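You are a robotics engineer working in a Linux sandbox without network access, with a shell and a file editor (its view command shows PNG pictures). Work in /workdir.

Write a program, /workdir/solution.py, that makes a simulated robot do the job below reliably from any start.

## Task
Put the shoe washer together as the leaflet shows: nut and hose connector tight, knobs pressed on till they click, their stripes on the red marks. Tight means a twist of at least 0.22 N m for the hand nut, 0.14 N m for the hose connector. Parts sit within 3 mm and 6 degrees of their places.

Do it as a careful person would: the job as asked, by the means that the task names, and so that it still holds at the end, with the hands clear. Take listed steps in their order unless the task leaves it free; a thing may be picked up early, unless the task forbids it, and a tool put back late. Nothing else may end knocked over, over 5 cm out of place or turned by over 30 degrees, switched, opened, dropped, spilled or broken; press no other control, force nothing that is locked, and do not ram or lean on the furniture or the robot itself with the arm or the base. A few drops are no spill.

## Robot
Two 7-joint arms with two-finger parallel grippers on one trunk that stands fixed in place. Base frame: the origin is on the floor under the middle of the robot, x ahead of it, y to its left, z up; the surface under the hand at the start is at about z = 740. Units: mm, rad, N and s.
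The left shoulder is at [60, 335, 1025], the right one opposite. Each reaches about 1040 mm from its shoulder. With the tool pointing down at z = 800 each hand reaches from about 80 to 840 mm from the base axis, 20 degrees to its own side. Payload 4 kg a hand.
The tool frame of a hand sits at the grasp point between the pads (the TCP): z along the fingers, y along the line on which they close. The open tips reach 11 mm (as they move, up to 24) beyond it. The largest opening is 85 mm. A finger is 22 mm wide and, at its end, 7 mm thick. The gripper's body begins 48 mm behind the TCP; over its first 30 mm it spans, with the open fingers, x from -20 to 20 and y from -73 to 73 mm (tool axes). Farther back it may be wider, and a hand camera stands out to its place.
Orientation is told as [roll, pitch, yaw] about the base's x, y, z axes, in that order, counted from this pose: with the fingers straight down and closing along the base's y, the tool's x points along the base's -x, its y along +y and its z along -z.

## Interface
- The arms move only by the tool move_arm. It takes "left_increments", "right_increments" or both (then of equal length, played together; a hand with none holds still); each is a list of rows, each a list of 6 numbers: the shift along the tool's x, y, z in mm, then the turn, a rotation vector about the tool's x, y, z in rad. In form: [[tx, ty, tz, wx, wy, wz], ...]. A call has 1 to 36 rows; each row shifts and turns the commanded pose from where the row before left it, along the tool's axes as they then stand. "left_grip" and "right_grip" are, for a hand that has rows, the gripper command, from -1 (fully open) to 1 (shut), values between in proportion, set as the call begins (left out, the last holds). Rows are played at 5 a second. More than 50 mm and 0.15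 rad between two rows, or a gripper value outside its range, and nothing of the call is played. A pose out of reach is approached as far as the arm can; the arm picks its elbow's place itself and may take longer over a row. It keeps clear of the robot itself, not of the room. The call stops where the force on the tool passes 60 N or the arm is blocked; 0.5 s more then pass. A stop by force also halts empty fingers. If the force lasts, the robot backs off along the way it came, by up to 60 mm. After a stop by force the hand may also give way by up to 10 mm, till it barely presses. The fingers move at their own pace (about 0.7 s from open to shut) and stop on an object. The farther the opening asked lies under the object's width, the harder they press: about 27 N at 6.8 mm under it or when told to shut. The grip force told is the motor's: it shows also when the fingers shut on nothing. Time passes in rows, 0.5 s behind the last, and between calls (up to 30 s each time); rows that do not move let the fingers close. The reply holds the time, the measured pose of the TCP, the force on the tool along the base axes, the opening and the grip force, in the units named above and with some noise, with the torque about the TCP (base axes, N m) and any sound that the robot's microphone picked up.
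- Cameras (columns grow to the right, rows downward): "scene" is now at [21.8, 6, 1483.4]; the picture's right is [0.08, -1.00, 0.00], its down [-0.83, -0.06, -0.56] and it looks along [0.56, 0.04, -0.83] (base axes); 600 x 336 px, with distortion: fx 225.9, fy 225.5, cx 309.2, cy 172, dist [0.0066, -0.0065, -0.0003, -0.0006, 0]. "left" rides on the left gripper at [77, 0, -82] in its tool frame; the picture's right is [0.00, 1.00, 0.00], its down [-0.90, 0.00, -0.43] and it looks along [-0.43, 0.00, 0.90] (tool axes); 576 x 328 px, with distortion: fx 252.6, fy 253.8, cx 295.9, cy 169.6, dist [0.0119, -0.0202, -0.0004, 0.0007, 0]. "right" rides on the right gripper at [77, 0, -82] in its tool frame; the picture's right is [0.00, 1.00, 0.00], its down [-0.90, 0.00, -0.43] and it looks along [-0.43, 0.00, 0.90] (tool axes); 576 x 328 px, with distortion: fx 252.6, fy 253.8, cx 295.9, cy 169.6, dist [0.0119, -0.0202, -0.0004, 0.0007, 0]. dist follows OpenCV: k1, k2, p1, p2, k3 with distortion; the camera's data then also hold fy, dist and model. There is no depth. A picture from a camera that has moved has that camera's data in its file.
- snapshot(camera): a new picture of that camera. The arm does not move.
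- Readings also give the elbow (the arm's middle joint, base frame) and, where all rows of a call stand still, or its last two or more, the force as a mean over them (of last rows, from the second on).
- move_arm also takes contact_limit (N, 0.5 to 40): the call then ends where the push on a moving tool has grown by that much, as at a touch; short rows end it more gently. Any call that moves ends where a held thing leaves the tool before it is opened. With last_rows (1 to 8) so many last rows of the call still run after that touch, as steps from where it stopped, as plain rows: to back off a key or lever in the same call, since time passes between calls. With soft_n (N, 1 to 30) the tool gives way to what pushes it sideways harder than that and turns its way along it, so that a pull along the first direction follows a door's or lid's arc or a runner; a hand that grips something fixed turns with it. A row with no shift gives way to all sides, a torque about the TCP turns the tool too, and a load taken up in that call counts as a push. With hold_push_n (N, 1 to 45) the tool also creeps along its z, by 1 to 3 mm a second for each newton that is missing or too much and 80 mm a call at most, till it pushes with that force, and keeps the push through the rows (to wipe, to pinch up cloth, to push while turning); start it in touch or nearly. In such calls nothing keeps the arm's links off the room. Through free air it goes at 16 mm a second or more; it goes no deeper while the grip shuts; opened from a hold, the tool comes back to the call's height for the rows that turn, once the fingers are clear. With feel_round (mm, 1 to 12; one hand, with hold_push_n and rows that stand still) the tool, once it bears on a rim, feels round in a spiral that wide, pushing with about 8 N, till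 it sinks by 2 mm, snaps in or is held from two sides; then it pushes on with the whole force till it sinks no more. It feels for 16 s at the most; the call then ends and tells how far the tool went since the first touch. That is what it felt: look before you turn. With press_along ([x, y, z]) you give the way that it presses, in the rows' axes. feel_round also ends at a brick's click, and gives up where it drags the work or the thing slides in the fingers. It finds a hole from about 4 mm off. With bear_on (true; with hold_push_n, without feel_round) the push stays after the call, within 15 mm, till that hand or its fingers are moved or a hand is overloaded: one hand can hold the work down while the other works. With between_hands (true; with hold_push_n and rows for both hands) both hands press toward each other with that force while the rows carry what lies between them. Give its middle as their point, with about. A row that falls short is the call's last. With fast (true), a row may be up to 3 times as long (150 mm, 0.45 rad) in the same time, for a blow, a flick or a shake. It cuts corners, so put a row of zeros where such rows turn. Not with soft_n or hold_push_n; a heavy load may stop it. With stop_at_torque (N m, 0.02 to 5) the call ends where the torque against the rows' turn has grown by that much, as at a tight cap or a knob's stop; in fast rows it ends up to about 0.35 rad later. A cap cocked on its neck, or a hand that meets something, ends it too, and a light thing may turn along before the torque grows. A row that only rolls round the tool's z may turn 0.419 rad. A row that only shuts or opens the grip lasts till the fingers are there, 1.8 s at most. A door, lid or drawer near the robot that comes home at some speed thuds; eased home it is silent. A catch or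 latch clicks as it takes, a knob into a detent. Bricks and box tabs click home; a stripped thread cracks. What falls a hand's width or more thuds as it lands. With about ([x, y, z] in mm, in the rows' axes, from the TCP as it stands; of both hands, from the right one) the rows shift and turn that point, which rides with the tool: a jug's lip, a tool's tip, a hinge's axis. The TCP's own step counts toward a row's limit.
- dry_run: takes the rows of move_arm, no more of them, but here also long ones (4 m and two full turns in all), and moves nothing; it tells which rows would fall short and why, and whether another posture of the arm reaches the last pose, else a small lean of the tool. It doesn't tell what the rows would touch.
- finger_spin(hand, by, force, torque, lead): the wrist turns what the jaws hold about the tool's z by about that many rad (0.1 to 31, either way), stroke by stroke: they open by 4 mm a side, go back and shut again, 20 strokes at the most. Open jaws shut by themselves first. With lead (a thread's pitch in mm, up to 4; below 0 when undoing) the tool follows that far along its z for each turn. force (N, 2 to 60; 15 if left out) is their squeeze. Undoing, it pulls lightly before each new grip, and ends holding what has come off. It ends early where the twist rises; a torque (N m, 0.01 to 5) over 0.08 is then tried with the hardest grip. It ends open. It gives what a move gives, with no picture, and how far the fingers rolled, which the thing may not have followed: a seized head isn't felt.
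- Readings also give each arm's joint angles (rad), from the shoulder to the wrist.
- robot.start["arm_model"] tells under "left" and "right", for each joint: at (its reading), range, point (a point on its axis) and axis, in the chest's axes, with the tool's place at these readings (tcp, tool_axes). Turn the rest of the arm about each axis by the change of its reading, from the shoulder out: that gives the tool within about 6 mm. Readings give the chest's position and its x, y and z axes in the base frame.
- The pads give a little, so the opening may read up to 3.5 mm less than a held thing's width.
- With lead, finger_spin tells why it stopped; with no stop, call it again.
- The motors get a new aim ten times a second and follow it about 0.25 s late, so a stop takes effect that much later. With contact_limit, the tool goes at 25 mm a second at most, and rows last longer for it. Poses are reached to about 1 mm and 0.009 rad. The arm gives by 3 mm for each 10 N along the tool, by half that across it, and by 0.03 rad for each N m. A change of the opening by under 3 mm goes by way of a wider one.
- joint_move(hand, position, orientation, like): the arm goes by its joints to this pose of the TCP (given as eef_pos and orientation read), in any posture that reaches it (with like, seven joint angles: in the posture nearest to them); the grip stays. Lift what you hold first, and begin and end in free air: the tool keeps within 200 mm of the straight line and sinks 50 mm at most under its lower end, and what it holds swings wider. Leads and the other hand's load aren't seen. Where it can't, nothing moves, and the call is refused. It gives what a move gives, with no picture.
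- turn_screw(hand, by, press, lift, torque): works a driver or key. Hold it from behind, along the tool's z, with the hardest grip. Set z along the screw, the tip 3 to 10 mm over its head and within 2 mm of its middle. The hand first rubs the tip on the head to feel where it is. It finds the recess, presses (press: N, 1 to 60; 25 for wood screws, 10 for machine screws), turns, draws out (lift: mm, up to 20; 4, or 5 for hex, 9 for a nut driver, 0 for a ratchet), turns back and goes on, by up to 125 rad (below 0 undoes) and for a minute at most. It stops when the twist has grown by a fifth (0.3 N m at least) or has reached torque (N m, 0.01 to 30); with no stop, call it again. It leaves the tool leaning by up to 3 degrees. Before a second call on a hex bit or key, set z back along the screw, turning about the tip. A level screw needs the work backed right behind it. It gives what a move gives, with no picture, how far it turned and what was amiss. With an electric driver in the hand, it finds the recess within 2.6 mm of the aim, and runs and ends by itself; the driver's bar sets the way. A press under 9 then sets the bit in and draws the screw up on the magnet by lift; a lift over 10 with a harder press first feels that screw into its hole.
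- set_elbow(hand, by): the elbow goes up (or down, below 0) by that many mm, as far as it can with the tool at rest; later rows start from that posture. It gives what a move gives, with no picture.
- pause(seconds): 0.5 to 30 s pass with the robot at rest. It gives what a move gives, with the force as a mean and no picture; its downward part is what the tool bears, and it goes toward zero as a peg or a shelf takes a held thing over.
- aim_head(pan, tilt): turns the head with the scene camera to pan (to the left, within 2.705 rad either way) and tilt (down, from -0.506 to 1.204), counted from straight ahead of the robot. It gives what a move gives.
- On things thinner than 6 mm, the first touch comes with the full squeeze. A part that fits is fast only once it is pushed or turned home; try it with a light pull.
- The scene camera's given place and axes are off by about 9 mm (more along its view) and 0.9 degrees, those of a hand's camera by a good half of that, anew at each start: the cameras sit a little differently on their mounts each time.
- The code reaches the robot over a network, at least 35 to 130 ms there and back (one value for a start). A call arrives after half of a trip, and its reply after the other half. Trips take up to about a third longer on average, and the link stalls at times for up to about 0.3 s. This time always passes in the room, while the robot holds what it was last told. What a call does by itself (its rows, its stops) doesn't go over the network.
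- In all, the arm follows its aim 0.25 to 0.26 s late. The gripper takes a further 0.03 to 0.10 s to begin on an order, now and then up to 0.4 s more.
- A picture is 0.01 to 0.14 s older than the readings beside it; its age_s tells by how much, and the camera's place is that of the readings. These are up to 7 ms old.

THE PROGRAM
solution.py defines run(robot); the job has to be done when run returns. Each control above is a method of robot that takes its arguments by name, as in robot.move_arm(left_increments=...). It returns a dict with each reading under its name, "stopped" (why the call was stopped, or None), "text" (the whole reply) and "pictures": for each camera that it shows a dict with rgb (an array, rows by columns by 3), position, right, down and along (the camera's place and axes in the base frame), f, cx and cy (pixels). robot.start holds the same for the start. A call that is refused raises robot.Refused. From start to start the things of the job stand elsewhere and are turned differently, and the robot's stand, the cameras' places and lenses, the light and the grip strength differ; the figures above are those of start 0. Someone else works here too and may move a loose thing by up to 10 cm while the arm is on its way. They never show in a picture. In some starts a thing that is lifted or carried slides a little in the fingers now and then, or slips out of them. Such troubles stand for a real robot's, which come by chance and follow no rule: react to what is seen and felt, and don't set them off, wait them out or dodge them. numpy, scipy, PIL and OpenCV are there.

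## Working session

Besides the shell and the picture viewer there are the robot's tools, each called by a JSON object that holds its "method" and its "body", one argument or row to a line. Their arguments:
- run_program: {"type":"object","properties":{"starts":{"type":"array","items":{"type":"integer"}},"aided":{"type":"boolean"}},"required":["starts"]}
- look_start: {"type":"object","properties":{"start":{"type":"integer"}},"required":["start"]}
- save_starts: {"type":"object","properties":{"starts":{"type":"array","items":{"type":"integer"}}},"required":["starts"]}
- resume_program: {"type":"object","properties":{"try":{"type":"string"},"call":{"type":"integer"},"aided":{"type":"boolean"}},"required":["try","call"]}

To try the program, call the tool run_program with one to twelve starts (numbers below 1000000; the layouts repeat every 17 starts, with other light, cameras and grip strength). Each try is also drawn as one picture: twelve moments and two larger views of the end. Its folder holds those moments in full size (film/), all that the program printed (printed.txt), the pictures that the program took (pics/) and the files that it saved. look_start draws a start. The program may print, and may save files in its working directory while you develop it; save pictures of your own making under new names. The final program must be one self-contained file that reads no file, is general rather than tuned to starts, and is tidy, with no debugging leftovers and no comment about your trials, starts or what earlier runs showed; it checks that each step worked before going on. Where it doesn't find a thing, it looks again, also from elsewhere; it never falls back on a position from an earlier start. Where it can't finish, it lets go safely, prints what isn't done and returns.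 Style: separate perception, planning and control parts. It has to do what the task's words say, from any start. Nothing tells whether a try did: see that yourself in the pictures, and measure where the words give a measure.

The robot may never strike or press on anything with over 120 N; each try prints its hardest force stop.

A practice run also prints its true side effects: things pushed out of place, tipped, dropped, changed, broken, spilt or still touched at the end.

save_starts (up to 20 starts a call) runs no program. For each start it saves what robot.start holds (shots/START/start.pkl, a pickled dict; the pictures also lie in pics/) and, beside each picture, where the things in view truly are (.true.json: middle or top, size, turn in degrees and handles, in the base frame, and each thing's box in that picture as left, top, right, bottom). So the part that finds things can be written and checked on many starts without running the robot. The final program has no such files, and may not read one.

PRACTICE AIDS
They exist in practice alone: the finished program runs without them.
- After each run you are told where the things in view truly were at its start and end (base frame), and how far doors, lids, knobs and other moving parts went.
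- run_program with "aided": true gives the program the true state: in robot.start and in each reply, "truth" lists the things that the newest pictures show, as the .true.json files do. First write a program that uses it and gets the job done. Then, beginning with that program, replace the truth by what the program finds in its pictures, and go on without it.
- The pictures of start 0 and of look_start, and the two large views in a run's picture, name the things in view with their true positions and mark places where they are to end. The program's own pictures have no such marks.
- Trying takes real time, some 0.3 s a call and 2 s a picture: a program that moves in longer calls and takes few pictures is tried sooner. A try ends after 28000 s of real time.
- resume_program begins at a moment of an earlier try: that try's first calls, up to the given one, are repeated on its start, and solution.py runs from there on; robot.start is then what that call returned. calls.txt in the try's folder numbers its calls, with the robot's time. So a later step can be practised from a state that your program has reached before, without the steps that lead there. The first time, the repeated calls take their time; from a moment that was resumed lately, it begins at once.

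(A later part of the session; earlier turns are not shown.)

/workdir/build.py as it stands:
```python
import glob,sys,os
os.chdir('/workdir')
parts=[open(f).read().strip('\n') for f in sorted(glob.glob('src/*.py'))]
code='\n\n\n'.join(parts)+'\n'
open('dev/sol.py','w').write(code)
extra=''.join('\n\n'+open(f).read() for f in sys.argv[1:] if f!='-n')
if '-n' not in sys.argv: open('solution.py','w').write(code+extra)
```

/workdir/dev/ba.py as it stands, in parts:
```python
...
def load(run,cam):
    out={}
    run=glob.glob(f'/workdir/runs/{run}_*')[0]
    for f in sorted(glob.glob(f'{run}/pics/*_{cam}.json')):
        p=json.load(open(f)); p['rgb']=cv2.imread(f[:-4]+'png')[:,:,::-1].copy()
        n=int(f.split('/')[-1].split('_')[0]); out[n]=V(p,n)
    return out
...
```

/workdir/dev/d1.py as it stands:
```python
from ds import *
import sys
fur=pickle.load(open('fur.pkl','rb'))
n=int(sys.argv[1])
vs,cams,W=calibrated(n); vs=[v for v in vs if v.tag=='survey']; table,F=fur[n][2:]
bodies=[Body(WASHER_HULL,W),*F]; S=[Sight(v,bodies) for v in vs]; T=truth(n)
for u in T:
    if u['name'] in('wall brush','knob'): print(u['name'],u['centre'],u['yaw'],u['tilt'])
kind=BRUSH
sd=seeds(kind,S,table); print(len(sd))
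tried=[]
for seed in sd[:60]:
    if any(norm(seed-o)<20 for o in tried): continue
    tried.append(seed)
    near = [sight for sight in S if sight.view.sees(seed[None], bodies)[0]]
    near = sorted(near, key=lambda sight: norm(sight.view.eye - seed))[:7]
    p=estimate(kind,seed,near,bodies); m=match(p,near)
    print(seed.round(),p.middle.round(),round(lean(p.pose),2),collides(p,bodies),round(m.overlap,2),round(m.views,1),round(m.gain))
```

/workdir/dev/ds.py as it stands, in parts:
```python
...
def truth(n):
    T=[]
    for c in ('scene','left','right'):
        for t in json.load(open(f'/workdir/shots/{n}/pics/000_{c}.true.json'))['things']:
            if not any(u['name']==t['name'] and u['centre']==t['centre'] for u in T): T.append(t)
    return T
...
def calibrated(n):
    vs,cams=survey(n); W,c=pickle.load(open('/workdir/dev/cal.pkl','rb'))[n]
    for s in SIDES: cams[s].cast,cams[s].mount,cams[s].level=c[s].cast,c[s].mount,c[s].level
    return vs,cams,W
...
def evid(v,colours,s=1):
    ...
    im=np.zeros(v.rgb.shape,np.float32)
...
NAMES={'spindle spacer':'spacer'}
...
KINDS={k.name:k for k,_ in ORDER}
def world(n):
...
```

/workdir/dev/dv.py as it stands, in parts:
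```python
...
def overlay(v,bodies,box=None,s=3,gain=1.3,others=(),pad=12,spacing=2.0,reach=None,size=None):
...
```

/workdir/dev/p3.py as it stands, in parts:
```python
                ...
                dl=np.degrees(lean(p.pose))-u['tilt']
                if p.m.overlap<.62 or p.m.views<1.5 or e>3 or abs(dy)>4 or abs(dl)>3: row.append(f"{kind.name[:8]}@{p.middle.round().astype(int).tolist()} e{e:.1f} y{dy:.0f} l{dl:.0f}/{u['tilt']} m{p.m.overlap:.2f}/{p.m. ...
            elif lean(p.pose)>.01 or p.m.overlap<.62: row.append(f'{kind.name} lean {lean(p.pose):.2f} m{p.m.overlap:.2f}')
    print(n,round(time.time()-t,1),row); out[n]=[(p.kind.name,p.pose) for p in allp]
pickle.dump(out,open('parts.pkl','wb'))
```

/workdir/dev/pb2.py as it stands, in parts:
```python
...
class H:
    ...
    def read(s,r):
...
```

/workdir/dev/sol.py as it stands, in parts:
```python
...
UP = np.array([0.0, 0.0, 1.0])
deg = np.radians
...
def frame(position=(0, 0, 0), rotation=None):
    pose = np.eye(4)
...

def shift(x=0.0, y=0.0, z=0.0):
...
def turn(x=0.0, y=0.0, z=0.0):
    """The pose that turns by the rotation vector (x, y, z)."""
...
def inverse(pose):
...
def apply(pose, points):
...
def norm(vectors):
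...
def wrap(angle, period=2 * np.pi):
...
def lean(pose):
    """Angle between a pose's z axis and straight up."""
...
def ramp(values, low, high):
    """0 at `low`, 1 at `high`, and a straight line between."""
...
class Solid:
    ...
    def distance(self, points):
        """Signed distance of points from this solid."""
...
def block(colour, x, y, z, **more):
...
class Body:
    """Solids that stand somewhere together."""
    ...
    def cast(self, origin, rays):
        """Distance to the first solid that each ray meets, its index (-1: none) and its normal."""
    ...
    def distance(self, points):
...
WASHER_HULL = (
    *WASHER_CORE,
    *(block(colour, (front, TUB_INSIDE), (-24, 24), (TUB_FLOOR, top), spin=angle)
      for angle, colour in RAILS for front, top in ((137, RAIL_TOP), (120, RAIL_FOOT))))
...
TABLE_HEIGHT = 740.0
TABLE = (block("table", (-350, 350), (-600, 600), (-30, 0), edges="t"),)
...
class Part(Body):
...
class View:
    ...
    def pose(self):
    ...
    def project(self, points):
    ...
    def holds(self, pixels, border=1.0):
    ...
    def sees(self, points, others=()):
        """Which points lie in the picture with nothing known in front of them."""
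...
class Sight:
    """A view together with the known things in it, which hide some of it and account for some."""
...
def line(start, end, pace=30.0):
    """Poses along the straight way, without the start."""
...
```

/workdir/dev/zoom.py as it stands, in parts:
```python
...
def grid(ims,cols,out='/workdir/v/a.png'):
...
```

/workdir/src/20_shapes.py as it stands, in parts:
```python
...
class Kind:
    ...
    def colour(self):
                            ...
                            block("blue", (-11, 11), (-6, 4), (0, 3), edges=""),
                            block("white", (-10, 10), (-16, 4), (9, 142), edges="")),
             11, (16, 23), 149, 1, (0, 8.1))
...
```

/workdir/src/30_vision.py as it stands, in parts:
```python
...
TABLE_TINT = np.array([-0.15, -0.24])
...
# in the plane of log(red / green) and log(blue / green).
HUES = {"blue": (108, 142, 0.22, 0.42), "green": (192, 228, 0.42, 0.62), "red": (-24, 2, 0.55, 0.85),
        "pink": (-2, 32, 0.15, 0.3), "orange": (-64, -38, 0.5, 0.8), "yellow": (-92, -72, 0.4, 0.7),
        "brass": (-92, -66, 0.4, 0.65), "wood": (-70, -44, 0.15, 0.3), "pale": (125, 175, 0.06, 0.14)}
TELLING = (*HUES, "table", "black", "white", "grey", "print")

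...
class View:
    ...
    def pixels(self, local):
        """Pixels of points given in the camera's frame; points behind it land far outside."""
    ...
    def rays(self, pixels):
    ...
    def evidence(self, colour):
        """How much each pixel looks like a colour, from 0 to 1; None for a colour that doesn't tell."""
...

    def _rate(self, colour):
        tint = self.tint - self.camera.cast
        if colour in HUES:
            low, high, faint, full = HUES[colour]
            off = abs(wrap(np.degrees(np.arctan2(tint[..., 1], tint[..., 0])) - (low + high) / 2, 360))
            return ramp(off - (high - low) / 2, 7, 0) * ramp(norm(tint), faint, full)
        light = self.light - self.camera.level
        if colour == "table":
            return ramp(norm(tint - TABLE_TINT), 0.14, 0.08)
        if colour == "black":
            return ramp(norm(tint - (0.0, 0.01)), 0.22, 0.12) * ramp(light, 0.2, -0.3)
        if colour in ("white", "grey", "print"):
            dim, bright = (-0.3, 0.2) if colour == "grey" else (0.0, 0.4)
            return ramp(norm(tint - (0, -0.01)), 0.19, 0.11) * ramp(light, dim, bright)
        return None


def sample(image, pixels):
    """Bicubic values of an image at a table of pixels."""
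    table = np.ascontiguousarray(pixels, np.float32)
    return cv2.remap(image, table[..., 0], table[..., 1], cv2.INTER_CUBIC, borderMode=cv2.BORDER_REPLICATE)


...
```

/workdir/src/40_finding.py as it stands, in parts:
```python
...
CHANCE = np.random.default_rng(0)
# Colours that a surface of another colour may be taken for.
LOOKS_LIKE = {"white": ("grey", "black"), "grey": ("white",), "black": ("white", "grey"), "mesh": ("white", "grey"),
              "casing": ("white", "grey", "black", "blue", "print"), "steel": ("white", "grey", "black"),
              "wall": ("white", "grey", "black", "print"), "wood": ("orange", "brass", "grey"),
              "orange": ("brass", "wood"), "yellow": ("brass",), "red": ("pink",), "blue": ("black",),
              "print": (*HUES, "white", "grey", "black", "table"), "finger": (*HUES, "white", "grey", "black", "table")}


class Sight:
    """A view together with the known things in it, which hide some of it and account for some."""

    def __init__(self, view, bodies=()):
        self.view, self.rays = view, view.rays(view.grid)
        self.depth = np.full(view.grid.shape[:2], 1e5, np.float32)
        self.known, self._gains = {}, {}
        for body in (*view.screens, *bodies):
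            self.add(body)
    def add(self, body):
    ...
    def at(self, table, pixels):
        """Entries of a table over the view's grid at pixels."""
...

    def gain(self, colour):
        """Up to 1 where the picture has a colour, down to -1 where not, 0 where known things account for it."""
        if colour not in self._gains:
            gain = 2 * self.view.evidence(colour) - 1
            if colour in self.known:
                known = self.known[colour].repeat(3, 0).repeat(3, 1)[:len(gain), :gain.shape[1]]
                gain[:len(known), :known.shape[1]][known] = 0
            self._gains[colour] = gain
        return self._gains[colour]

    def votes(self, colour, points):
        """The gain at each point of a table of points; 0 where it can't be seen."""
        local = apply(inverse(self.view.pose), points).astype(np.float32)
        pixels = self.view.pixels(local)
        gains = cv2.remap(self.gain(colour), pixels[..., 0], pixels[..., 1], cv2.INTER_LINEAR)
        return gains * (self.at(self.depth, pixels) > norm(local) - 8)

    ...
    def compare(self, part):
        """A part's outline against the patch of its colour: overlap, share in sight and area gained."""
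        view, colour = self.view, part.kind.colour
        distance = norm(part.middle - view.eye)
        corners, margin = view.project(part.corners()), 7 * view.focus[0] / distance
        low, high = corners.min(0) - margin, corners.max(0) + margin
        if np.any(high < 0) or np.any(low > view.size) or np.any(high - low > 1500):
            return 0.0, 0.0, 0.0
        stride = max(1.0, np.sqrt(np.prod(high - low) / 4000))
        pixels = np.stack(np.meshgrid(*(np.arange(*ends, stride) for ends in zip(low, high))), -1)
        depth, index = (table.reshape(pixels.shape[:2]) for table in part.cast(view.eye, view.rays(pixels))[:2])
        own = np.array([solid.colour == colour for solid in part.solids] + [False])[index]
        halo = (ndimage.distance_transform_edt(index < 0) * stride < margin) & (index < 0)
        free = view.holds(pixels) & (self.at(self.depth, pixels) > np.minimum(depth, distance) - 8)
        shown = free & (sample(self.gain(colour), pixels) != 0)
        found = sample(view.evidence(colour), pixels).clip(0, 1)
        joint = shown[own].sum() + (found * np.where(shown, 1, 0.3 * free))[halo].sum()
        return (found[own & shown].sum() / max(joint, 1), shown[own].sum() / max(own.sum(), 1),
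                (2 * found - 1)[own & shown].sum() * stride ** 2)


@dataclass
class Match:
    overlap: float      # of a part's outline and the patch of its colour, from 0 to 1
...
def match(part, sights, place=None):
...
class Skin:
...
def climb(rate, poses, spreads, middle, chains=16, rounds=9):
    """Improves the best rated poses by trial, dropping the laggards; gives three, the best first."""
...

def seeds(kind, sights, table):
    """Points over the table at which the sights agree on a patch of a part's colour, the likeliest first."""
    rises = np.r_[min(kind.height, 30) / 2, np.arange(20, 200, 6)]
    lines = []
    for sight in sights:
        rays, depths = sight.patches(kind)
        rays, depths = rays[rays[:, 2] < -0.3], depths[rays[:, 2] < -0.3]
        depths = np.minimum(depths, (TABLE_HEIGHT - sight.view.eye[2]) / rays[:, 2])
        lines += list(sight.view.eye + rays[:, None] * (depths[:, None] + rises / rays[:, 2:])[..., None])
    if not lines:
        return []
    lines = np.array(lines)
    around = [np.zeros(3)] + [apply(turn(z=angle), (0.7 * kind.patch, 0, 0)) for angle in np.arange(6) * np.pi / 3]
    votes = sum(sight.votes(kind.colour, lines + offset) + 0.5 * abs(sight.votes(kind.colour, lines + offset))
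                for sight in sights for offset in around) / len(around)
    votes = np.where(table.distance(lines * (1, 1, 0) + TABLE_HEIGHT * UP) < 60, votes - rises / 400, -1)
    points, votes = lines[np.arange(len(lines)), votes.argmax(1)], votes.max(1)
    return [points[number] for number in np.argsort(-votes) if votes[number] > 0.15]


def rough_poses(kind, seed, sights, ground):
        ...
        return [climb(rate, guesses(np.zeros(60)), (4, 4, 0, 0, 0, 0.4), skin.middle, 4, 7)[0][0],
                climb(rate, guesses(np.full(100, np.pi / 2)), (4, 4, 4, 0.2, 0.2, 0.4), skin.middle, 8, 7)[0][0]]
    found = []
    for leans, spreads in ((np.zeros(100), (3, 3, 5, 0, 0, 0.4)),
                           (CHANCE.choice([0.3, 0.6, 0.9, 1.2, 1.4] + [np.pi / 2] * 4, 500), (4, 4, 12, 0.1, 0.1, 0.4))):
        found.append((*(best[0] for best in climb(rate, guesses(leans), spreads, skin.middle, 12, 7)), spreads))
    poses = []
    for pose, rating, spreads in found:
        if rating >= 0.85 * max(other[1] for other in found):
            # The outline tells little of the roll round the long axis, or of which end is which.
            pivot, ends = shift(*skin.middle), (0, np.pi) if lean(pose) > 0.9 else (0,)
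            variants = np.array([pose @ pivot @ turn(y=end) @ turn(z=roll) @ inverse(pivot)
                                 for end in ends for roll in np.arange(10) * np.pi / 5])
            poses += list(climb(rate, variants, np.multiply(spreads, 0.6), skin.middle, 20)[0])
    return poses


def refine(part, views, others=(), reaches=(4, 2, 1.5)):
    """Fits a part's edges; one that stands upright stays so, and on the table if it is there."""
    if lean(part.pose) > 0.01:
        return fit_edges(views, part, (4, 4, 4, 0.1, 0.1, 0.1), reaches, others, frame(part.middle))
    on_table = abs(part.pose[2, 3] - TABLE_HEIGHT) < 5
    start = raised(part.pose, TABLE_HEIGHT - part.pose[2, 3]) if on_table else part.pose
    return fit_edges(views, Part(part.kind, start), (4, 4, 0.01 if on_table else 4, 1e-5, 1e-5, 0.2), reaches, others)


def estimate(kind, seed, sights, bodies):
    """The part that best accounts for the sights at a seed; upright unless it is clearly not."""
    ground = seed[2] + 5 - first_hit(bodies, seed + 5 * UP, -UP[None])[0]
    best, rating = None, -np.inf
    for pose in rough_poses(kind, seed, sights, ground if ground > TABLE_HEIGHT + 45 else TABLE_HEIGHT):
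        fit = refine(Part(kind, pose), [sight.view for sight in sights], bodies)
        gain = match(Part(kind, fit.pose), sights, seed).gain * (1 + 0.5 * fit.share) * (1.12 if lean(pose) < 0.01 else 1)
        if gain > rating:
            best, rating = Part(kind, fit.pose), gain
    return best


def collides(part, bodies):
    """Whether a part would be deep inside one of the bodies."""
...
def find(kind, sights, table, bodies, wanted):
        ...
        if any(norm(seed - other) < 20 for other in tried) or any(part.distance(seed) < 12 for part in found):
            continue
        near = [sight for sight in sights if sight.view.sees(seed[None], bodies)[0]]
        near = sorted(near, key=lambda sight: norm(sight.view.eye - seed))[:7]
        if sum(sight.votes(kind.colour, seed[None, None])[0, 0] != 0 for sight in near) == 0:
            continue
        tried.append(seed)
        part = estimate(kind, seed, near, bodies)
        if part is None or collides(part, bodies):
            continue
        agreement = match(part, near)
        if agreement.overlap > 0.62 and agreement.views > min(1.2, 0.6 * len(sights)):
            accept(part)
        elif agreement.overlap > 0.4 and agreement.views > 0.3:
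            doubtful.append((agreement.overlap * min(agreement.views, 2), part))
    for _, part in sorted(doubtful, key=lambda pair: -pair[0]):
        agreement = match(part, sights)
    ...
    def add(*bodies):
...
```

```bash
cd /workdir/dev; sed -i 's/    p=estimate(kind,seed,near,bodies); m=match(p,near)/    p=estimate(kind,seed,near,bodies)\n    if p is None: print(seed.round(),None,len(near)); continue\n    m=match(p,near)/' d1.py; python3 d1.py 0; cat > d2.py <<'EOF'
from ds import *
import sys
n=int(sys.argv[1]); c=np.array(eval(sys.argv[2]),float)
vs,cams,W=calibrated(n); vs=[v for v in vs if v.tag=='survey']
ims=[];ev=[]
for v in sorted(vs,key=lambda v:norm(v.eye-c)):
    p=v.project(c)
    if v.holds(p,-10) and len(ims)<5:
        h=int(110*253/norm(v.eye-c)); x,y=p.astype(int); ims.append(overlay(v,[],(x-h,y-h,x+h,y+h),size=300,gain=1.4))
        e=evid(v,['white','blue','green']); M=np.array([[150/h,0,-(x-h)*150/h],[0,150/h,-(y-h)*150/h]],float); ev.append(cv2.warpAffine(e,M,(300,300)))
grid(ims+ev,len(ims))
EOF
python3 d2.py 0 415,527,825
```

```text
wall brush [415.0, 527.0, 825.0] 37.0 0
wall brush [325.0, 496.0, 825.0] -11.0 0
wall brush [581.0, 200.0, 825.0] -111.0 0
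wall brush [290.0, -410.0, 835.0] -90.0 0
wall brush [366.0, -465.0, 825.0] 172.0 0
wall brush [552.0, -230.0, 825.0] -35.0 0
60
[604. 513. 755.] None 6
[ 372. -479.  766.] [ 366. -465.  824.] 0.01 False 0.77 2.3 4375
[ 328. -338.  755.] None 3
[ 369. -481.  883.] [ 368. -470.  836.] 0.13 False 0.68 1.7 2286
[ 555. -209.  868.] [ 552. -230.  825.] 0.0 False 0.79 1.9 2704
[ 568. -237.  838.] [ 552. -229.  825.] 0.0 False 0.79 2.5 5174
[327. 502. 897.] None 2
[ 560. -225.  904.] [ 552. -230.  825.] 0.0 False 0.78 1.9 2669
[ 358. -492.  808.] [ 366. -465.  825.] 0.0 False 0.76 1.8 3246
[ 569. -235.  814.] [ 552. -230.  825.] 0.0 False 0.78 2.8 5171
[ 568. -218.  778.] None 6
[409. 532. 910.] None 2
[ 568. -198.  796.] None 4
[595. 209. 874.] None 3
[ 286. -429.  799.] [ 283. -427.  831.] 0.2 False 0.8 1.0 619
[348. 500. 784.] None 4
[593. 209. 838.] None 2
[585. 188. 892.] None 3
[ 372. -472.  901.] [ 366. -465.  825.] 0.0 False 0.76 1.8 3247
[597. 215. 808.] None 4
[401. 533. 772.] None 4
[339. 503. 880.] None 2
[414. 538. 856.] None 2
[ 565. -243.  784.] None 5
[590. 184. 850.] None 4
[343. 504. 808.] None 3
[394. 527. 796.] None 4
[595. 207. 760.] None 5
[ 545. -213.  790.] [ 552. -230.  825.] 0.0 False 0.78 3.0 5430
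[394. 527. 826.] None 3
[423. 545. 826.] None 3
[ 302. -400.  794.] [ 277. -409.  825.] 0.17 False 0.58 1.0 465
[ 545. -214.  760.] None 6
```

View /workdir/v/a.png

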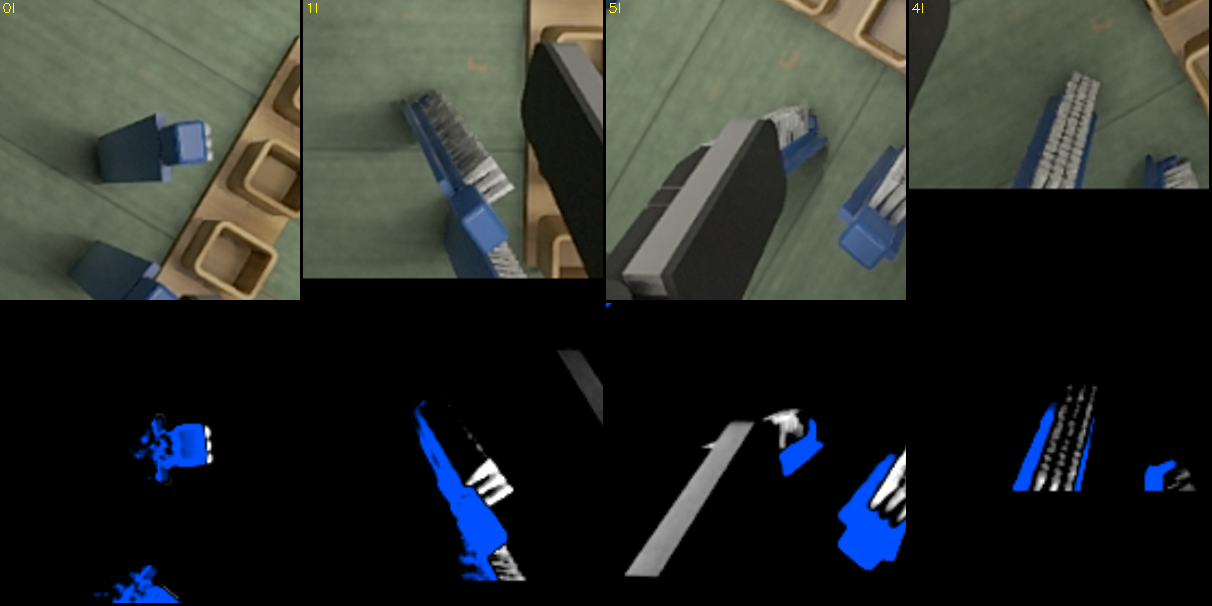

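```bash
cd /workdir/dev; cat > c1.py <<'EOF'
from ds import *
import collections
fur=pickle.load(open('fur.pkl','rb'))
D=collections.defaultdict(list)
def tparts(n):
    out=[]
    for u in truth(n):
        k=KINDS.get(NAMES.get(u['name'],u['name']))
        if k is None: continue
        if u['tilt']: out.append(None); continue
        c=np.array(u['centre']); out.append(Part(k,frame(c-(0,0,k.height/2))@turn(z=deg(u['yaw']))))
        if abs(out[-1].pose[2,3]-740)<3: out[-1].pose[2,3]=740
    return out
if __name__=='__main__':
  for n in range(17):
    vs,cams,W=calibrated(n); vs=[v for v in vs if v.tag=='survey']; table,F=fur[n][2:]
    P=[p for p in tparts(n) if p]
    for v in vs:
        S=Sight(v,[Body(WASHER_HULL,W),*F]); d0=S.depth.copy()
        best=d0.ravel().copy(); lab=np.full(best.shape,'',dtype='U24'); 
        for p in P:
            d,i,nr=p.cast(v.eye,S.rays); m=d<best; best[m]=d[m]
            lab[m]=[p.kind.name[:6]+':'+p.solids[j].colour for j in i[m]]
        dt=table.cast(v.eye,S.rays)[0]; lab[dt<best]='table'
        lab=lab.reshape(d0.shape); t=(v.tint-v.camera.cast)[1::3,1::3]; l=(v.light-v.camera.level)[1::3,1::3]
        for k in np.unique(lab):
            if not k: continue
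            m=ndimage.binary_erosion(lab==k,iterations=1 if k!='table' else 3)
            if k=='table': m&=np.random.rand(*m.shape)<.1
            D[k].append(np.c_[t[m],l[m],np.full(m.sum(),n)])
  D={k:np.vstack(x) for k,x in D.items()}; pickle.dump(D,open('col.pkl','wb'))
  for k,x in D.items(): print(k,len(x))
EOF
python3 c1.py; cat > c2.py <<'EOF'
import pickle,numpy as np,cv2
from zoom import grid
D=pickle.load(open('col.pkl','rb')); ims=[]
for k,x in sorted(D.items()):
    if len(x)<30: continue
    x=x[np.random.permutation(len(x))[:6000]]
    im=np.zeros((300,300,3),np.uint8); T=lambda a,b:(int(150+a*100),int(150-b*100))
    for r in (.25,.5,1): cv2.circle(im,(150,150),int(r*100),(60,60,60),1)
    cv2.line(im,(0,150),(300,150),(60,60,60));cv2.line(im,(150,0),(150,300),(60,60,60))
    col=cv2.applyColorMap(np.clip((x[:,2]+1.2)/2.2*255,0,255).astype(np.uint8)[None],cv2.COLORMAP_JET)[0]
    for p,c in zip(x,col): cv2.circle(im,T(*p[:2]),0,c.tolist(),-1)
    cv2.circle(im,T(-.15,-.24),11,(255,255,255),1)
    cv2.putText(im,f'{k} {np.percentile(x[:,2],[5,50,95]).round(1)}',(2,12),0,.42,(255,255,255)); ims.append(im)
grid(ims,5)
EOF
python3 c2.py
```

```text
hand n:red 497
spacer:white 1573
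table 107838
wall b:blue 27691
wall b:white 15710
wash d:grey 30246
lint f:green 15639
lint f:mesh 1080
black :black 16809
orange:orange 22441
soap c:pink 4615
yellow:yellow 10430
```

View /workdir/v/a.png

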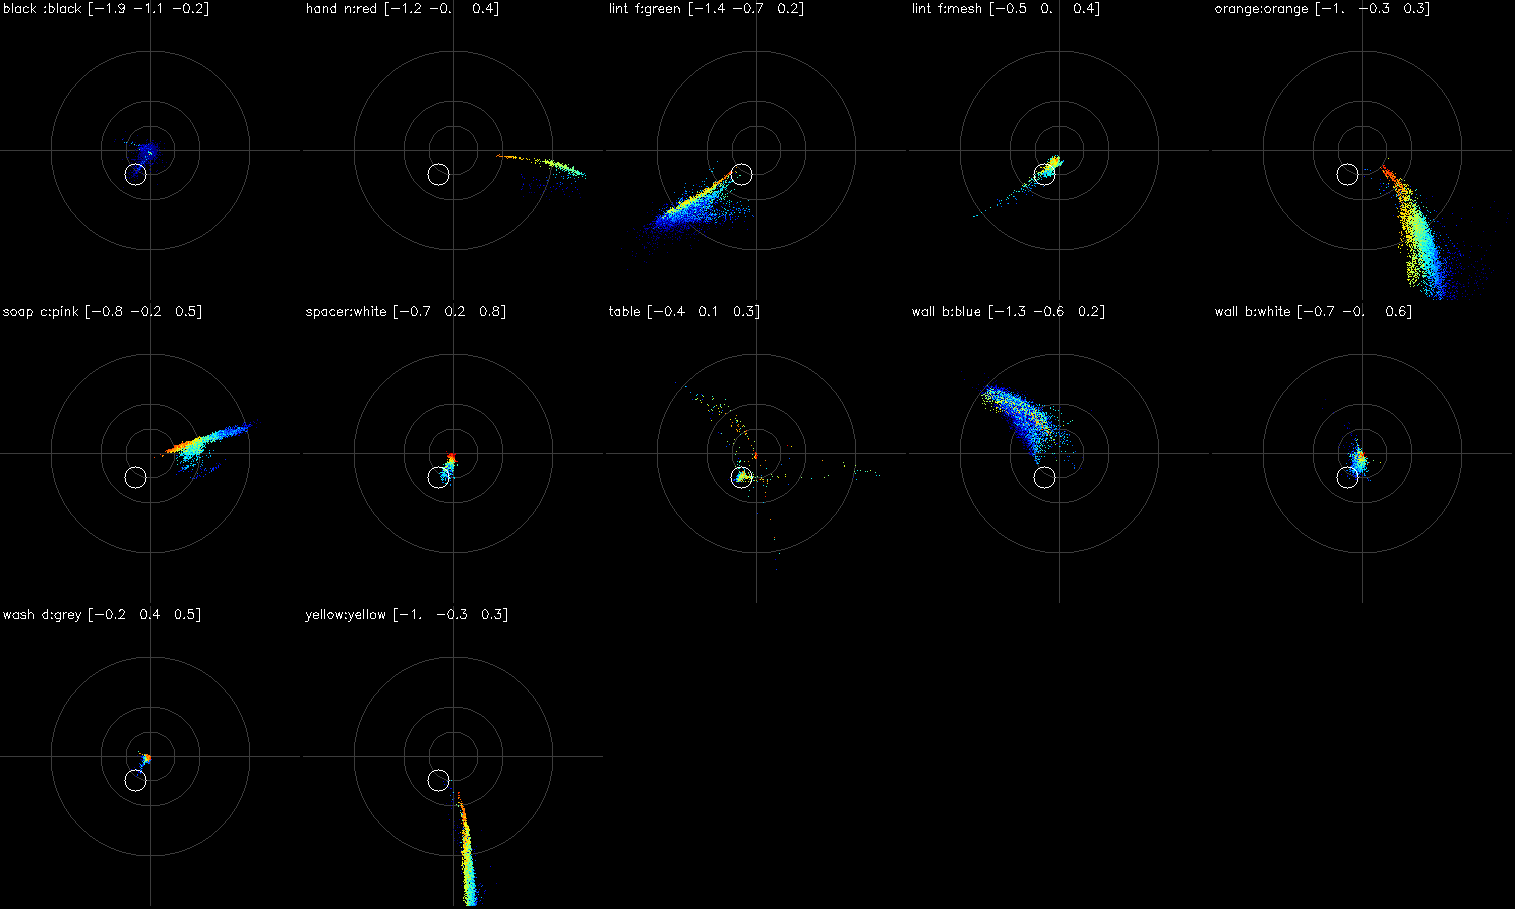

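```bash
cd /workdir; python3 - <<'EOF'
import re
p='src/30_vision.py'; s=open(p).read()
s=s.replace('''HUES = {"blue": (108, 142, 0.22, 0.42), "green": (192, 228, 0.42, 0.62), "red": (-24, 2, 0.55, 0.85),
        "pink": (-2, 32, 0.15, 0.3), "orange": (-64, -38, 0.5, 0.8), "yellow": (-92, -72, 0.4, 0.7),
        "brass": (-92, -66, 0.4, 0.65), "wood": (-70, -44, 0.15, 0.3), "pale": (125, 175, 0.06, 0.14)}
TELLING = (*HUES, "table", "black", "white", "grey", "print")''','''HUES = {"blue": (98, 176, 0.14, 0.24), "green": (192, 236, 0.42, 0.6), "red": (-24, 2, 0.5, 0.8),
        "pink": (-14, 32, 0.15, 0.3), "orange": (-68, -38, 0.45, 0.7), "yellow": (-92, -74, 0.4, 0.65),
        "brass": (-92, -66, 0.4, 0.65), "wood": (-70, -44, 0.15, 0.3), "pale": (125, 175, 0.06, 0.14)}
# Colours without a hue: the brightness, counted from the table's, at which they begin to count and count in full.
SHADES = {"black": (0.2, -0.3), "bristle": (-1.1, -0.7), "grey": (-0.3, 0.2), "white": (0.0, 0.4), "print": (0.0, 0.4)}
TELLING = (*HUES, *SHADES, "table")''')
a=s.index('    def _rate(self, colour):'); b=s.index('def sample(')
s=s[:a]+'''    def _rate(self, colour):
        tint, light = self.tint - self.camera.cast, self.light - self.camera.level
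        if colour in HUES:
            low, high, faint, full = HUES[colour]
            off = abs(wrap(np.degrees(np.arctan2(tint[..., 1], tint[..., 0])) - (low + high) / 2, 360))
            # A bright surface with a little blue in it is one of the washer's, not a blue part in the shade.
            paleness = 0.14 * ramp(light, -0.5, 0.1) if colour == "blue" else 0
            return ramp(off - (high - low) / 2, 7, 0) * ramp(norm(tint) - paleness, faint, full)
        if colour in SHADES:
            return ramp(norm(tint - (0, -0.02)), 0.19, 0.11) * ramp(light, *SHADES[colour])
        return ramp(norm(tint - TABLE_TINT), 0.14, 0.08) if colour == "table" else None


'''+s[b:]
open(p,'w').write(s)
p='src/20_shapes.py'; s=open(p).read()
s=s.replace('block("white", (-10, 10), (-16, 4), (9, 142), edges="")','block("bristle", (-10, 10), (-16, 4), (9, 142), edges="")')
open(p,'w').write(s)
p='src/40_finding.py'; s=open(p).read()
a=s.index('# Colours that a surface'); b=s.index('class Sight')
s=s[:a]+'''# Colours that a surface of another colour may be taken for.
LOOKS_LIKE = {**{colour: (*SHADES,) for colour in (*SHADES, "mesh", "steel", "wall")},
              "casing": (*SHADES, "blue"), "pale": (*SHADES, "blue"), "wood": ("orange", "brass", "pink", "grey", "bristle"),
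              "orange": ("brass", "wood", "pink"), "yellow": ("brass",), "red": ("pink",), "blue": ("black", "bristle"),
              "print": TELLING, "finger": TELLING}


'''+s[b:]
a=s.index('    def gain(self, colour):'); b=s.index('    def votes(')
s=s[:a]+'''    def accounted(self, colour):
        """The cells of the grid in which known things would account for a colour."""
        return self.known.get(colour, np.zeros(self.depth.shape, bool))

    def gain(self, colour):
        """Down to -1 where the picture lacks a colour; up to 1 where it has it and nothing known accounts for that."""
        if colour not in self._gains:
            gain = 2 * self.view.evidence(colour) - 1
            accounted = cv2.resize(self.accounted(colour).astype(np.uint8), gain.shape[::-1], interpolation=cv2.INTER_NEAREST)
            self._gains[colour] = np.where(accounted, np.minimum(gain, 0), gain)
        return self._gains[colour]

'''+s[b:]
a=s.index('        depth, index = (table.reshape'); b=s.index('@dataclass\nclass Match')
s=s[:a]+'''        depth, index, normals = (table.reshape(*pixels.shape[:2], -1) for table in part.cast(view.eye, view.rays(pixels)))
        depth, index = depth[..., 0], index[..., 0]
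        own = np.array([solid.colour == colour for solid in part.solids] + [False])[index] * 1.0
        if colour == "white":
            own *= ramp(normals[..., 2], -0.1, 0.6)     # white sides are as dim as the table
        halo = (ndimage.distance_transform_edt(index < 0) * stride < margin) & (index < 0)
        free = view.holds(pixels) & (self.at(self.depth, pixels) > np.minimum(depth, distance) - 8)
        shown = free & ~self.at(self.accounted(colour), pixels)
        found = sample(view.evidence(colour), pixels).clip(0, 1)
        joint = np.sum(own * shown) + np.sum(halo * found * np.where(shown, 1, 0.3 * free))
        return (np.sum(own * shown * found) / max(joint, 1), np.sum(own * shown) / max(own.sum(), 1),
                np.sum(own * free * sample(self.gain(colour), pixels)) * stride ** 2)


'''+s[b:]
s=s.replace('''        if rating >= 0.85 * max(other[1] for other in found):''','''        if rating >= max(other[1] - 0.15 * abs(other[1]) for other in found):''')
open(p,'w').write(s)
EOF
python3 build.py -n; cd dev; python3 d1.py 0; python3 d2.py 0 415,527,825
```

```text
wall brush [415.0, 527.0, 825.0] 37.0 0
wall brush [325.0, 496.0, 825.0] -11.0 0
wall brush [581.0, 200.0, 825.0] -111.0 0
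wall brush [290.0, -410.0, 835.0] -90.0 0
wall brush [366.0, -465.0, 825.0] 172.0 0
wall brush [552.0, -230.0, 825.0] -35.0 0
78
[604. 517. 755.] [596. 529. 793.] 0.32 False 0.22 4.6 -8216
[ 568. -221.  766.] [ 552. -230.  825.] 0.0 False 0.89 2.9 9246
[ 372. -480.  760.] [ 366. -465.  825.] 0.0 False 0.86 2.2 5512
[401. 533. 772.] [416. 527. 825.] 0.0 False 0.84 2.5 5632
[594. 210. 755.] [581. 199. 825.] 0.0 False 0.82 2.5 5161
[343. 504. 766.] [324. 496. 825.] 0.0 False 0.88 2.3 5745
[594. 191. 838.] [581. 200. 824.] 0.0 False 0.81 2.3 3180
[ 567. -210.  790.] [ 552. -230.  825.] 0.0 False 0.89 2.9 9248
[ 568. -237.  802.] [ 552. -230.  825.] 0.0 False 0.89 2.8 8541
[597. 213. 802.] [581. 199. 825.] 0.0 False 0.82 2.4 4672
[ 360. -490.  802.] [ 366. -465.  825.] 0.0 False 0.86 2.2 5501
[ 545. -214.  760.] [ 552. -230.  825.] 0.0 False 0.89 2.9 8878
[342. 505. 790.] [324. 496. 825.] 0.0 False 0.88 2.2 5425
[590. 193. 784.] [581. 199. 825.] 0.0 False 0.82 2.4 4674
[422. 541. 844.] [416. 527. 825.] 0.0 False 0.84 2.3 5186
[ 571. -231.  838.] [ 552. -229.  825.] 0.0 False 0.88 2.2 6517
[ 330. -342.  755.] [ 322. -359.  797.] 0.08 False 0.19 1.6 -1138
[322. 526. 862.] [324. 494. 825.] 0.0 False 0.86 1.9 3867
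[324. 523. 838.] [324. 496. 825.] 0.0 False 0.87 2.0 3915
[ 373. -485.  868.] [ 366. -465.  825.] 0.0 False 0.85 1.8 3957
[ 555. -212.  874.] [ 552. -230.  825.] 0.0 False 0.89 1.9 3878
[325. 500. 897.] [324. 496. 825.] 0.0 False 0.87 2.0 3907
[336. 513. 826.] [324. 496. 825.] 0.0 False 0.88 2.2 5416
[418. 542. 766.] [415. 527. 825.] 0.0 False 0.84 2.3 5182
[402. 543. 904.] [416. 527. 825.] 0.0 False 0.84 2.0 4427
[395. 530. 802.] [416. 527. 825.] 0.0 False 0.84 2.5 5593
[ 560. -231.  898.] [ 552. -230.  825.] 0.0 False 0.89 1.9 3878
[597. 216. 850.] [583. 219. 825.] 0.0 False 0.51 1.8 361
```

View /workdir/v/a.png

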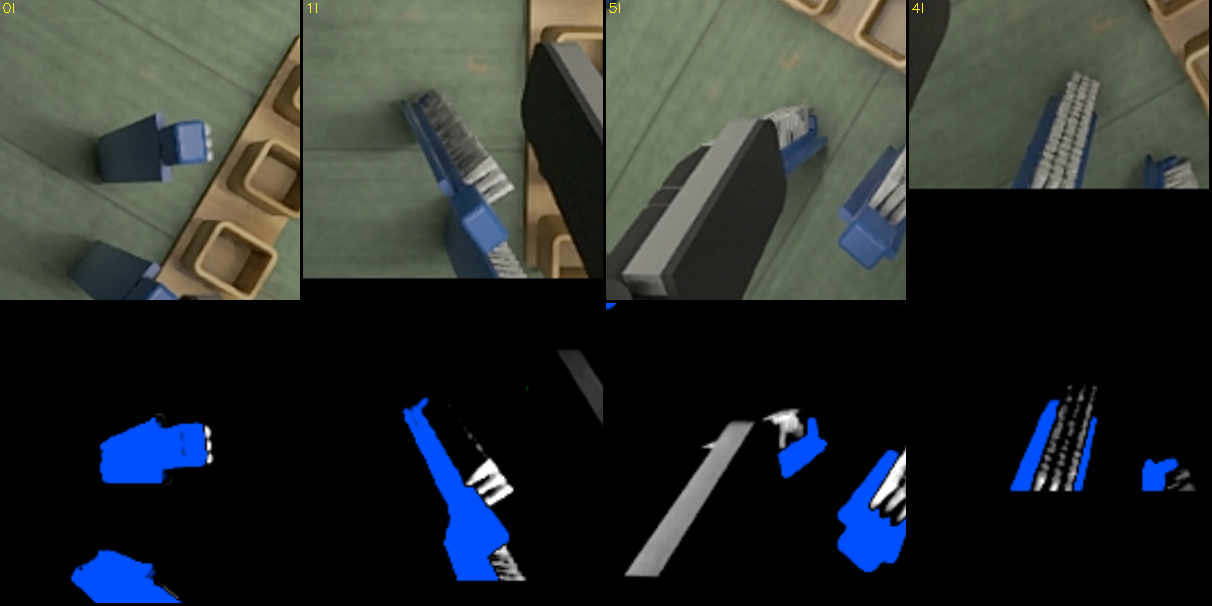

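```bash
cd /workdir/dev; (python3 p3.py 0,1,2,3,4,5,6,7,8 > o1.txt; ) ; python3 p3.py 9,10,11,12,13,14,15,16 > o2.txt; cat o1.txt o2.txt
```

```text
0 16.9 ['wall bru@[285, -422, 826] e16.3 y1 l7/0 m0.75/1.2', 'spacer@[761, 37, 748] e330.9 y0 l0/0 m0.76/4.0']
1 13.3 ['lint fil@[775, -262, 825] e1.0 y4 l1/0 m0.89/5.2']
2 13.4 ['wall bru@[241, -526, 828] e3.6 y-0 l0/0 m0.89/1.7', 'wall bru@[288, -415, 829] e3.5 y1 l0/0 m0.75/1.2', 'lint fil@[370, -523, 826] e0.9 y4 l0/0 m0.72/2.1']
3 14.3 ['wall bru@[783, 386, 780] e8.4 y0 l42/65 m0.84/3.5', 'lint fil@[641, -383, 825] e7.9 y171 l0/0 m0.76/5.0', 'knob lean 0.00 m0.60']
4 12.2 ['wall bru@[313, -400, 825] e10.5 y12 l0/0 m0.71/1.3', 'spacer@[724, 613, 768] e433.3 y0 l73/0 m0.63/2.3']
5 12.6 ['black br@[133, -19, 755] e348.1 y0 l0/0 m0.82/4.3']
6 16.7 ['wall bru@[366, -331, 825] e0.8 y3 l0/0 m0.61/2.6', 'black br@[136, -5, 780] e350.5 y0 l40/0 m0.81/4.2', 'soap cup@[173, 556, 758] e894.8 y0 l0/0 m0.72/2.0']
7 14.3 ['wall bru@[437, -567, 761] e5.1 y0 l-5/90 m0.47/2.9', 'soap cup@[171, 554, 758] e900.3 y0 l0/0 m0.74/1.9']
8 16.0 ['wall bru@[550, -170, 760] e4.2 y0 l-0/90 m0.80/6.5', 'wall bru@[423, -378, 825] e1.6 y5 l0/0 m0.84/3.4', 'wall bru@[351, 608, 825] e0.8 y1 l0/0 m0.60/1.8']
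9 15.2 ['wall bru@[270, -385, 825] e1.3 y0 l0/0 m0.74/1.2', 'knob lean 0.00 m0.57']
10 12.7 ['wall bru@[280, -603, 760] e5.8 y0 l2/90 m0.85/1.7', 'black br@[127, -22, 755] e373.6 y0 l0/0 m0.82/4.5']
11 12.9 ['wall bru@[440, 803, 756] e2.0 y0 l2/90 m0.76/1.4', 'spacer@[853, 791, 762] e362.2 y0 l100/0 m0.65/2.0']
12 19.9 ['wall bru@[252, -469, 830] e4.8 y-3 l0/0 m0.84/2.1', 'wall bru@[418, 348, 825] e0.5 y0 l0/0 m0.60/3.1']
13 13.1 ['wall bru@[264, -381, 825] e1.0 y-2 l0/0 m0.76/1.0']
14 11.6 ['wall bru@[496, -561, 753] e3.6 y0 l-0/90 m0.68/4.0', 'lint fil@[481, -473, 825] e6.7 y-163 l0/0 m0.62/3.3']
15 12.2 ['wall bru@[413, -324, 825] e0.8 y4 l0/0 m0.78/3.6']
16 19.0 ['wall bru@[723, 267, 825] e1.8 y2 l0/0 m0.59/3.0']
```

```bash
cd /workdir/dev; cat > d2.py <<'EOF'
from ds import *
import sys
rows=[]
for a in sys.argv[1:]:
    n,*c=eval(a); c=np.array(c,float)
    vs,W,table,F,parts=world(n); vs=[v for v in vs if v.tag=='survey']; near=[p for p in parts if norm(p.middle-c)<60]
    ims=[];ev=[]
    for v in sorted(vs,key=lambda v:norm(v.eye-c)):
        p=v.project(c)
        if v.sees(c[None],[Body(WASHER_HULL,W),*F])[0] and len(ims)<3:
            h=int(110*253/norm(v.eye-c)); x,y=p.astype(int); ims.append(overlay(v,near,(x-h,y-h,x+h,y+h),size=240,gain=1.4))
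            e=evid(v,['bristle','white','blue','green']) if 0 else evid(v,['white','blue','green']); M=np.array([[120/h,0,-(x-h)*120/h],[0,120/h,-(y-h)*120/h]],float); ev.append(cv2.warpAffine(e,M,(240,240)))
    z=np.zeros((240,240,3),np.uint8)
    rows+=ims+[z]*(3-len(ims))+ev+[z]*(3-len(ims))
grid(rows,6)
EOF
python3 d2.py 6,366,-331,825 12,418,348,825 7,437,-567,761 3,641,-383,825 3,783,386,780
```

```text
(no output)
```

View /workdir/v/a.png

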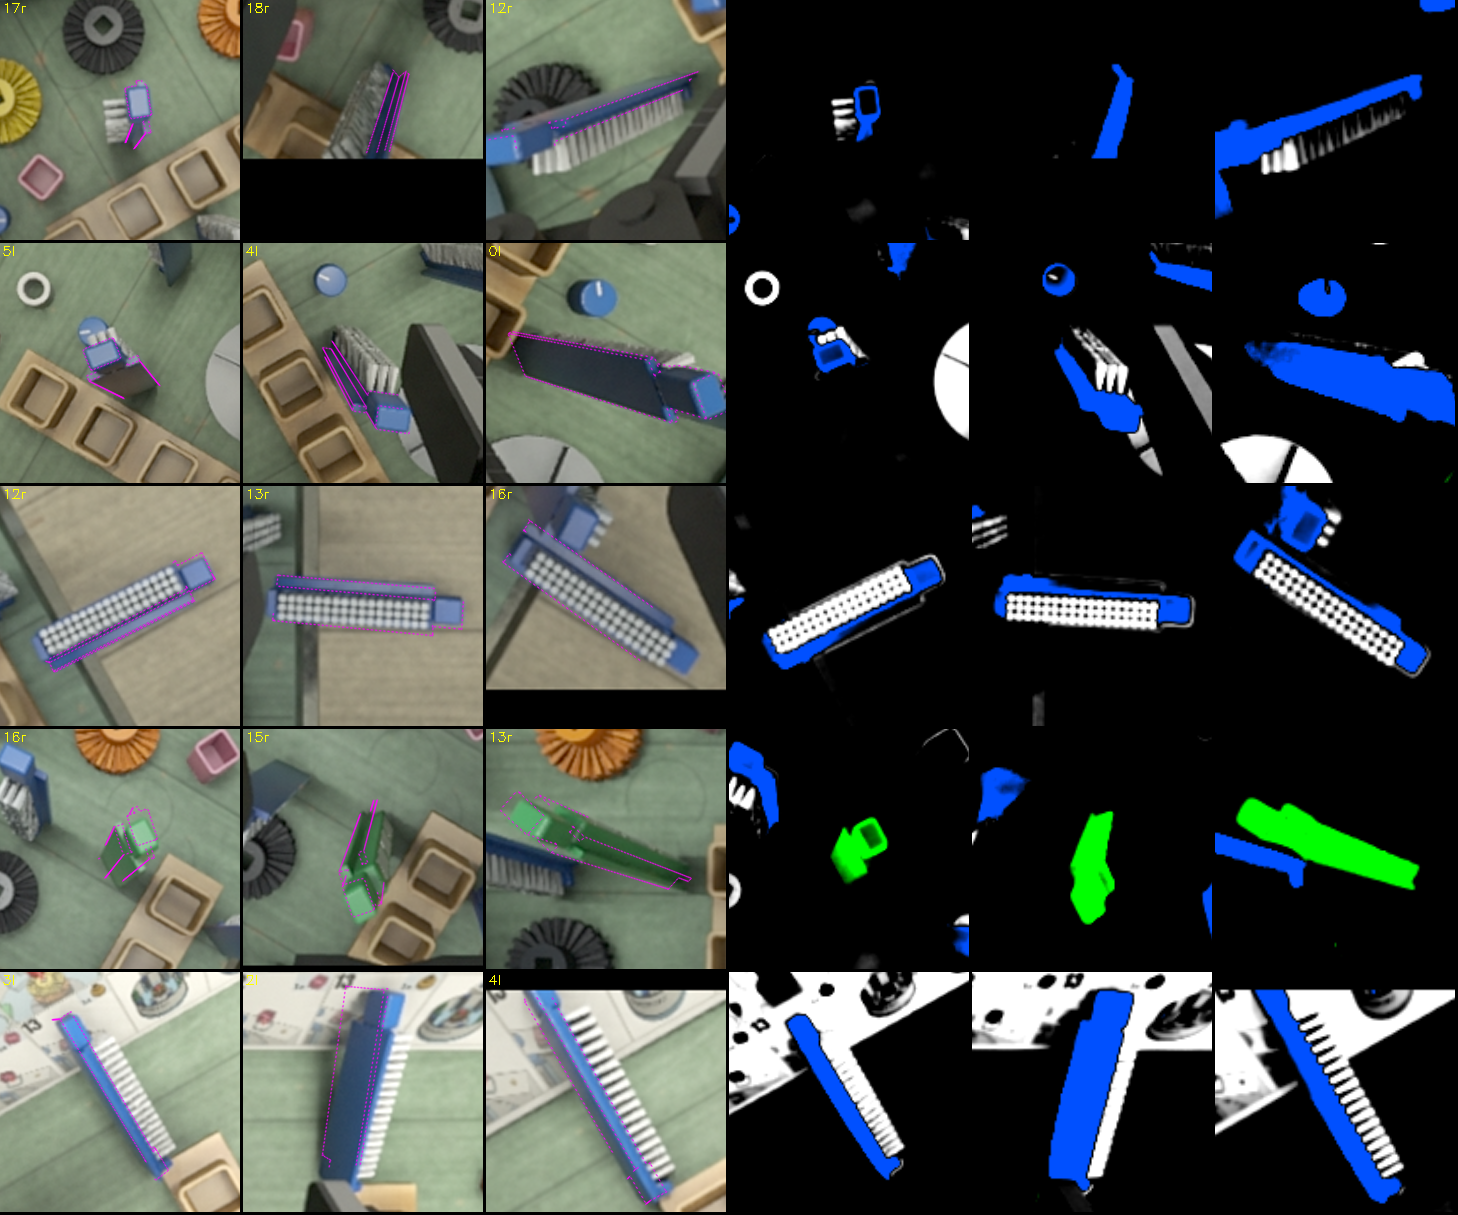

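```bash
cd /workdir; python3 - <<'EOF'
p='src/30_vision.py'; s=open(p).read()
s=s.replace('''            # A bright surface with a little blue in it is one of the washer's, not a blue part in the shade.
            paleness = 0.14 * ramp(light, -0.5, 0.1) if colour == "blue" else 0
            return ramp(off - (high - low) / 2, 7, 0) * ramp(norm(tint) - paleness, faint, full)''','''            return ramp(off - (high - low) / 2, 7, 0) * ramp(norm(tint), faint, full)''')
s=s.replace('"blue": (98, 176, 0.14, 0.24)','"blue": (92, 176, 0.13, 0.23)')
open(p,'w').write(s)
p='src/40_finding.py'; s=open(p).read()
a=s.index('            pivot, ends = shift(*skin.middle)'); b=s.index('def refine(')
s=s[:a]+'''            for end, side in itertools.product((0, np.pi) if lean(pose) > 0.9 else (0,), (0, np.pi)):
                variants = [pose @ shift(*skin.middle) @ turn(y=end) @ turn(z=side + roll) @ shift(*-skin.middle)
                            for roll in np.arange(-2, 3) * np.pi / 5]
                poses.append(climb(rate, np.array(variants), np.multiply(spreads, (0.7,) * 5 + (0.4,)), skin.middle, 5)[0][0])
    return poses


'''+s[b:]
s=s.replace('''    votes = np.where(table.distance(lines * (1, 1, 0) + TABLE_HEIGHT * UP) < 60, votes - rises / 400, -1)''','''    votes = np.where(over_table(table, lines), votes - rises / 400, -1)''')
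s=s.replace('''def seeds(kind, sights, table):''','''def over_table(table, points):
    """Which points are over the table, or a little beyond its ends, where another may adjoin it."""
    return np.all(abs(apply(inverse(table.pose), points)[..., :2]) < np.add(TABLE[0].half, (0, 150)), axis=-1)


def seeds(kind, sights, table):''')
s=s.replace('''        if part is None or collides(part, bodies):''','''        if collides(part, bodies) or not over_table(table, part.middle):''')
s=s.replace('''        gain = match(Part(kind, fit.pose), sights, seed).gain * (1 + 0.5 * fit.share) * (1.12 if lean(pose) < 0.01 else 1)
        if gain > rating:
            best, rating = Part(kind, fit.pose), gain''','''        gain = match(Part(kind, fit.pose), sights, seed).gain
        gain += abs(gain) * (0.6 * fit.share + 0.15 * (lean(pose) < 0.01))
        if gain > rating:
            best, rating = Part(kind, fit.pose), gain; best.share=fit.share #DEBUG''')
open(p,'w').write(s)
EOF
python3 build.py -n; cd dev; sed -i 's|m{p.m.overlap:.2f}/{p.m.views:.1f}")|m{p.m.overlap:.2f}/{p.m.views:.1f} s{p.share:.2f}")|; s|m{p.m.overlap:.2f}'"'"')|@{p.middle.round()} m{p.m.overlap:.2f} s{p.share:.2f}'"'"')|' p3.py; sed -i "s|^pickle.dump(out,open('parts.pkl','wb'))|old=pickle.load(open('parts.pkl','rb')); old.update({n:out[n] for n in map(int,sys.argv[1].split(','))}); pickle.dump(old,open('parts.pkl','wb'))|" p3.py; export OMP_NUM_THREADS=1 OPENBLAS_NUM_THREADS=1; (python3 p3.py 0,1,2,3,4,5,6,7,8 > o1.txt &  python3 p3.py 9,10,11,12,13,14,15,16 > o2.txt; wait); cat o1.txt o2.txt
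```

```text
0 33.5 ['wall bru@[320, -347, 799] e78.5 y-6 l0/0 m0.51/1.9 s0.24', 'knob lean 1.73 @[444.  -6. 840.] m0.45 s0.35', 'spacer@[761, 37, 748] e330.9 y0 l0/0 m0.76/4.0 s1.00']
1 19.6 ['lint fil@[775, -262, 825] e1.4 y6 l0/0 m0.89/5.2 s0.80']
2 25.4 ['wall bru@[288, -415, 825] e0.4 y1 l0/0 m0.85/1.2 s0.90', 'lint fil@[370, -523, 825] e0.5 y4 l0/0 m0.72/2.2 s0.81']
3 18.3 ['wall bru@[780, 386, 787] e1.8 y0 l51/65 m0.88/3.4 s0.84']
4 20.6 ['wall bru@[315, -397, 839] e4.5 y1 l0/0 m0.83/1.3 s0.93']
5 19.7 []
6 19.3 ['soap cup@[270, -333, 758] e0.5 y0 l0/0 m0.82/1.2 s1.00']
7 19.7 ['wall bru@[432, -567, 757] e3.8 y0 l0/90 m0.64/2.9 s0.76']
8 21.5 ['wall bru@[549, -170, 770] e6.4 y0 l-1/90 m0.85/6.6 s0.56', 'wall bru@[423, -378, 825] e1.3 y4 l0/0 m0.86/3.4 s0.72']
9 32.1 ['wall bru@[511, -3, 855] e226.1 y110 l0/0 m0.63/1.9 s0.45']
10 19.4 ['wall bru@[269, -603, 762] e9.2 y0 l-3/90 m0.92/1.8 s0.92', 'knob lean 2.19 @[ 242. -366.  758.] m0.89 s0.69']
11 18.7 ['wall bru@[440, 803, 756] e2.0 y0 l2/90 m0.89/1.4 s0.86', 'spacer@[856, 793, 761] e364.1 y0 l111/0 m0.64/2.0 s0.37']
12 26.9 ['wall bru@[719, -381, 759] e3.4 y0 l0/90 m0.79/7.1 s0.80']
13 23.4 ['wall bru@[484, -39, 856] e224.1 y24 l5/0 m0.66/2.2 s0.22']
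14 21.0 ['lint fil@[481, -473, 825] e6.8 y-163 l0/0 m0.62/3.3 s0.41']
15 20.1 ['wall bru@[413, -324, 825] e0.8 y4 l0/0 m0.87/3.6 s0.71']
16 19.0 []
```

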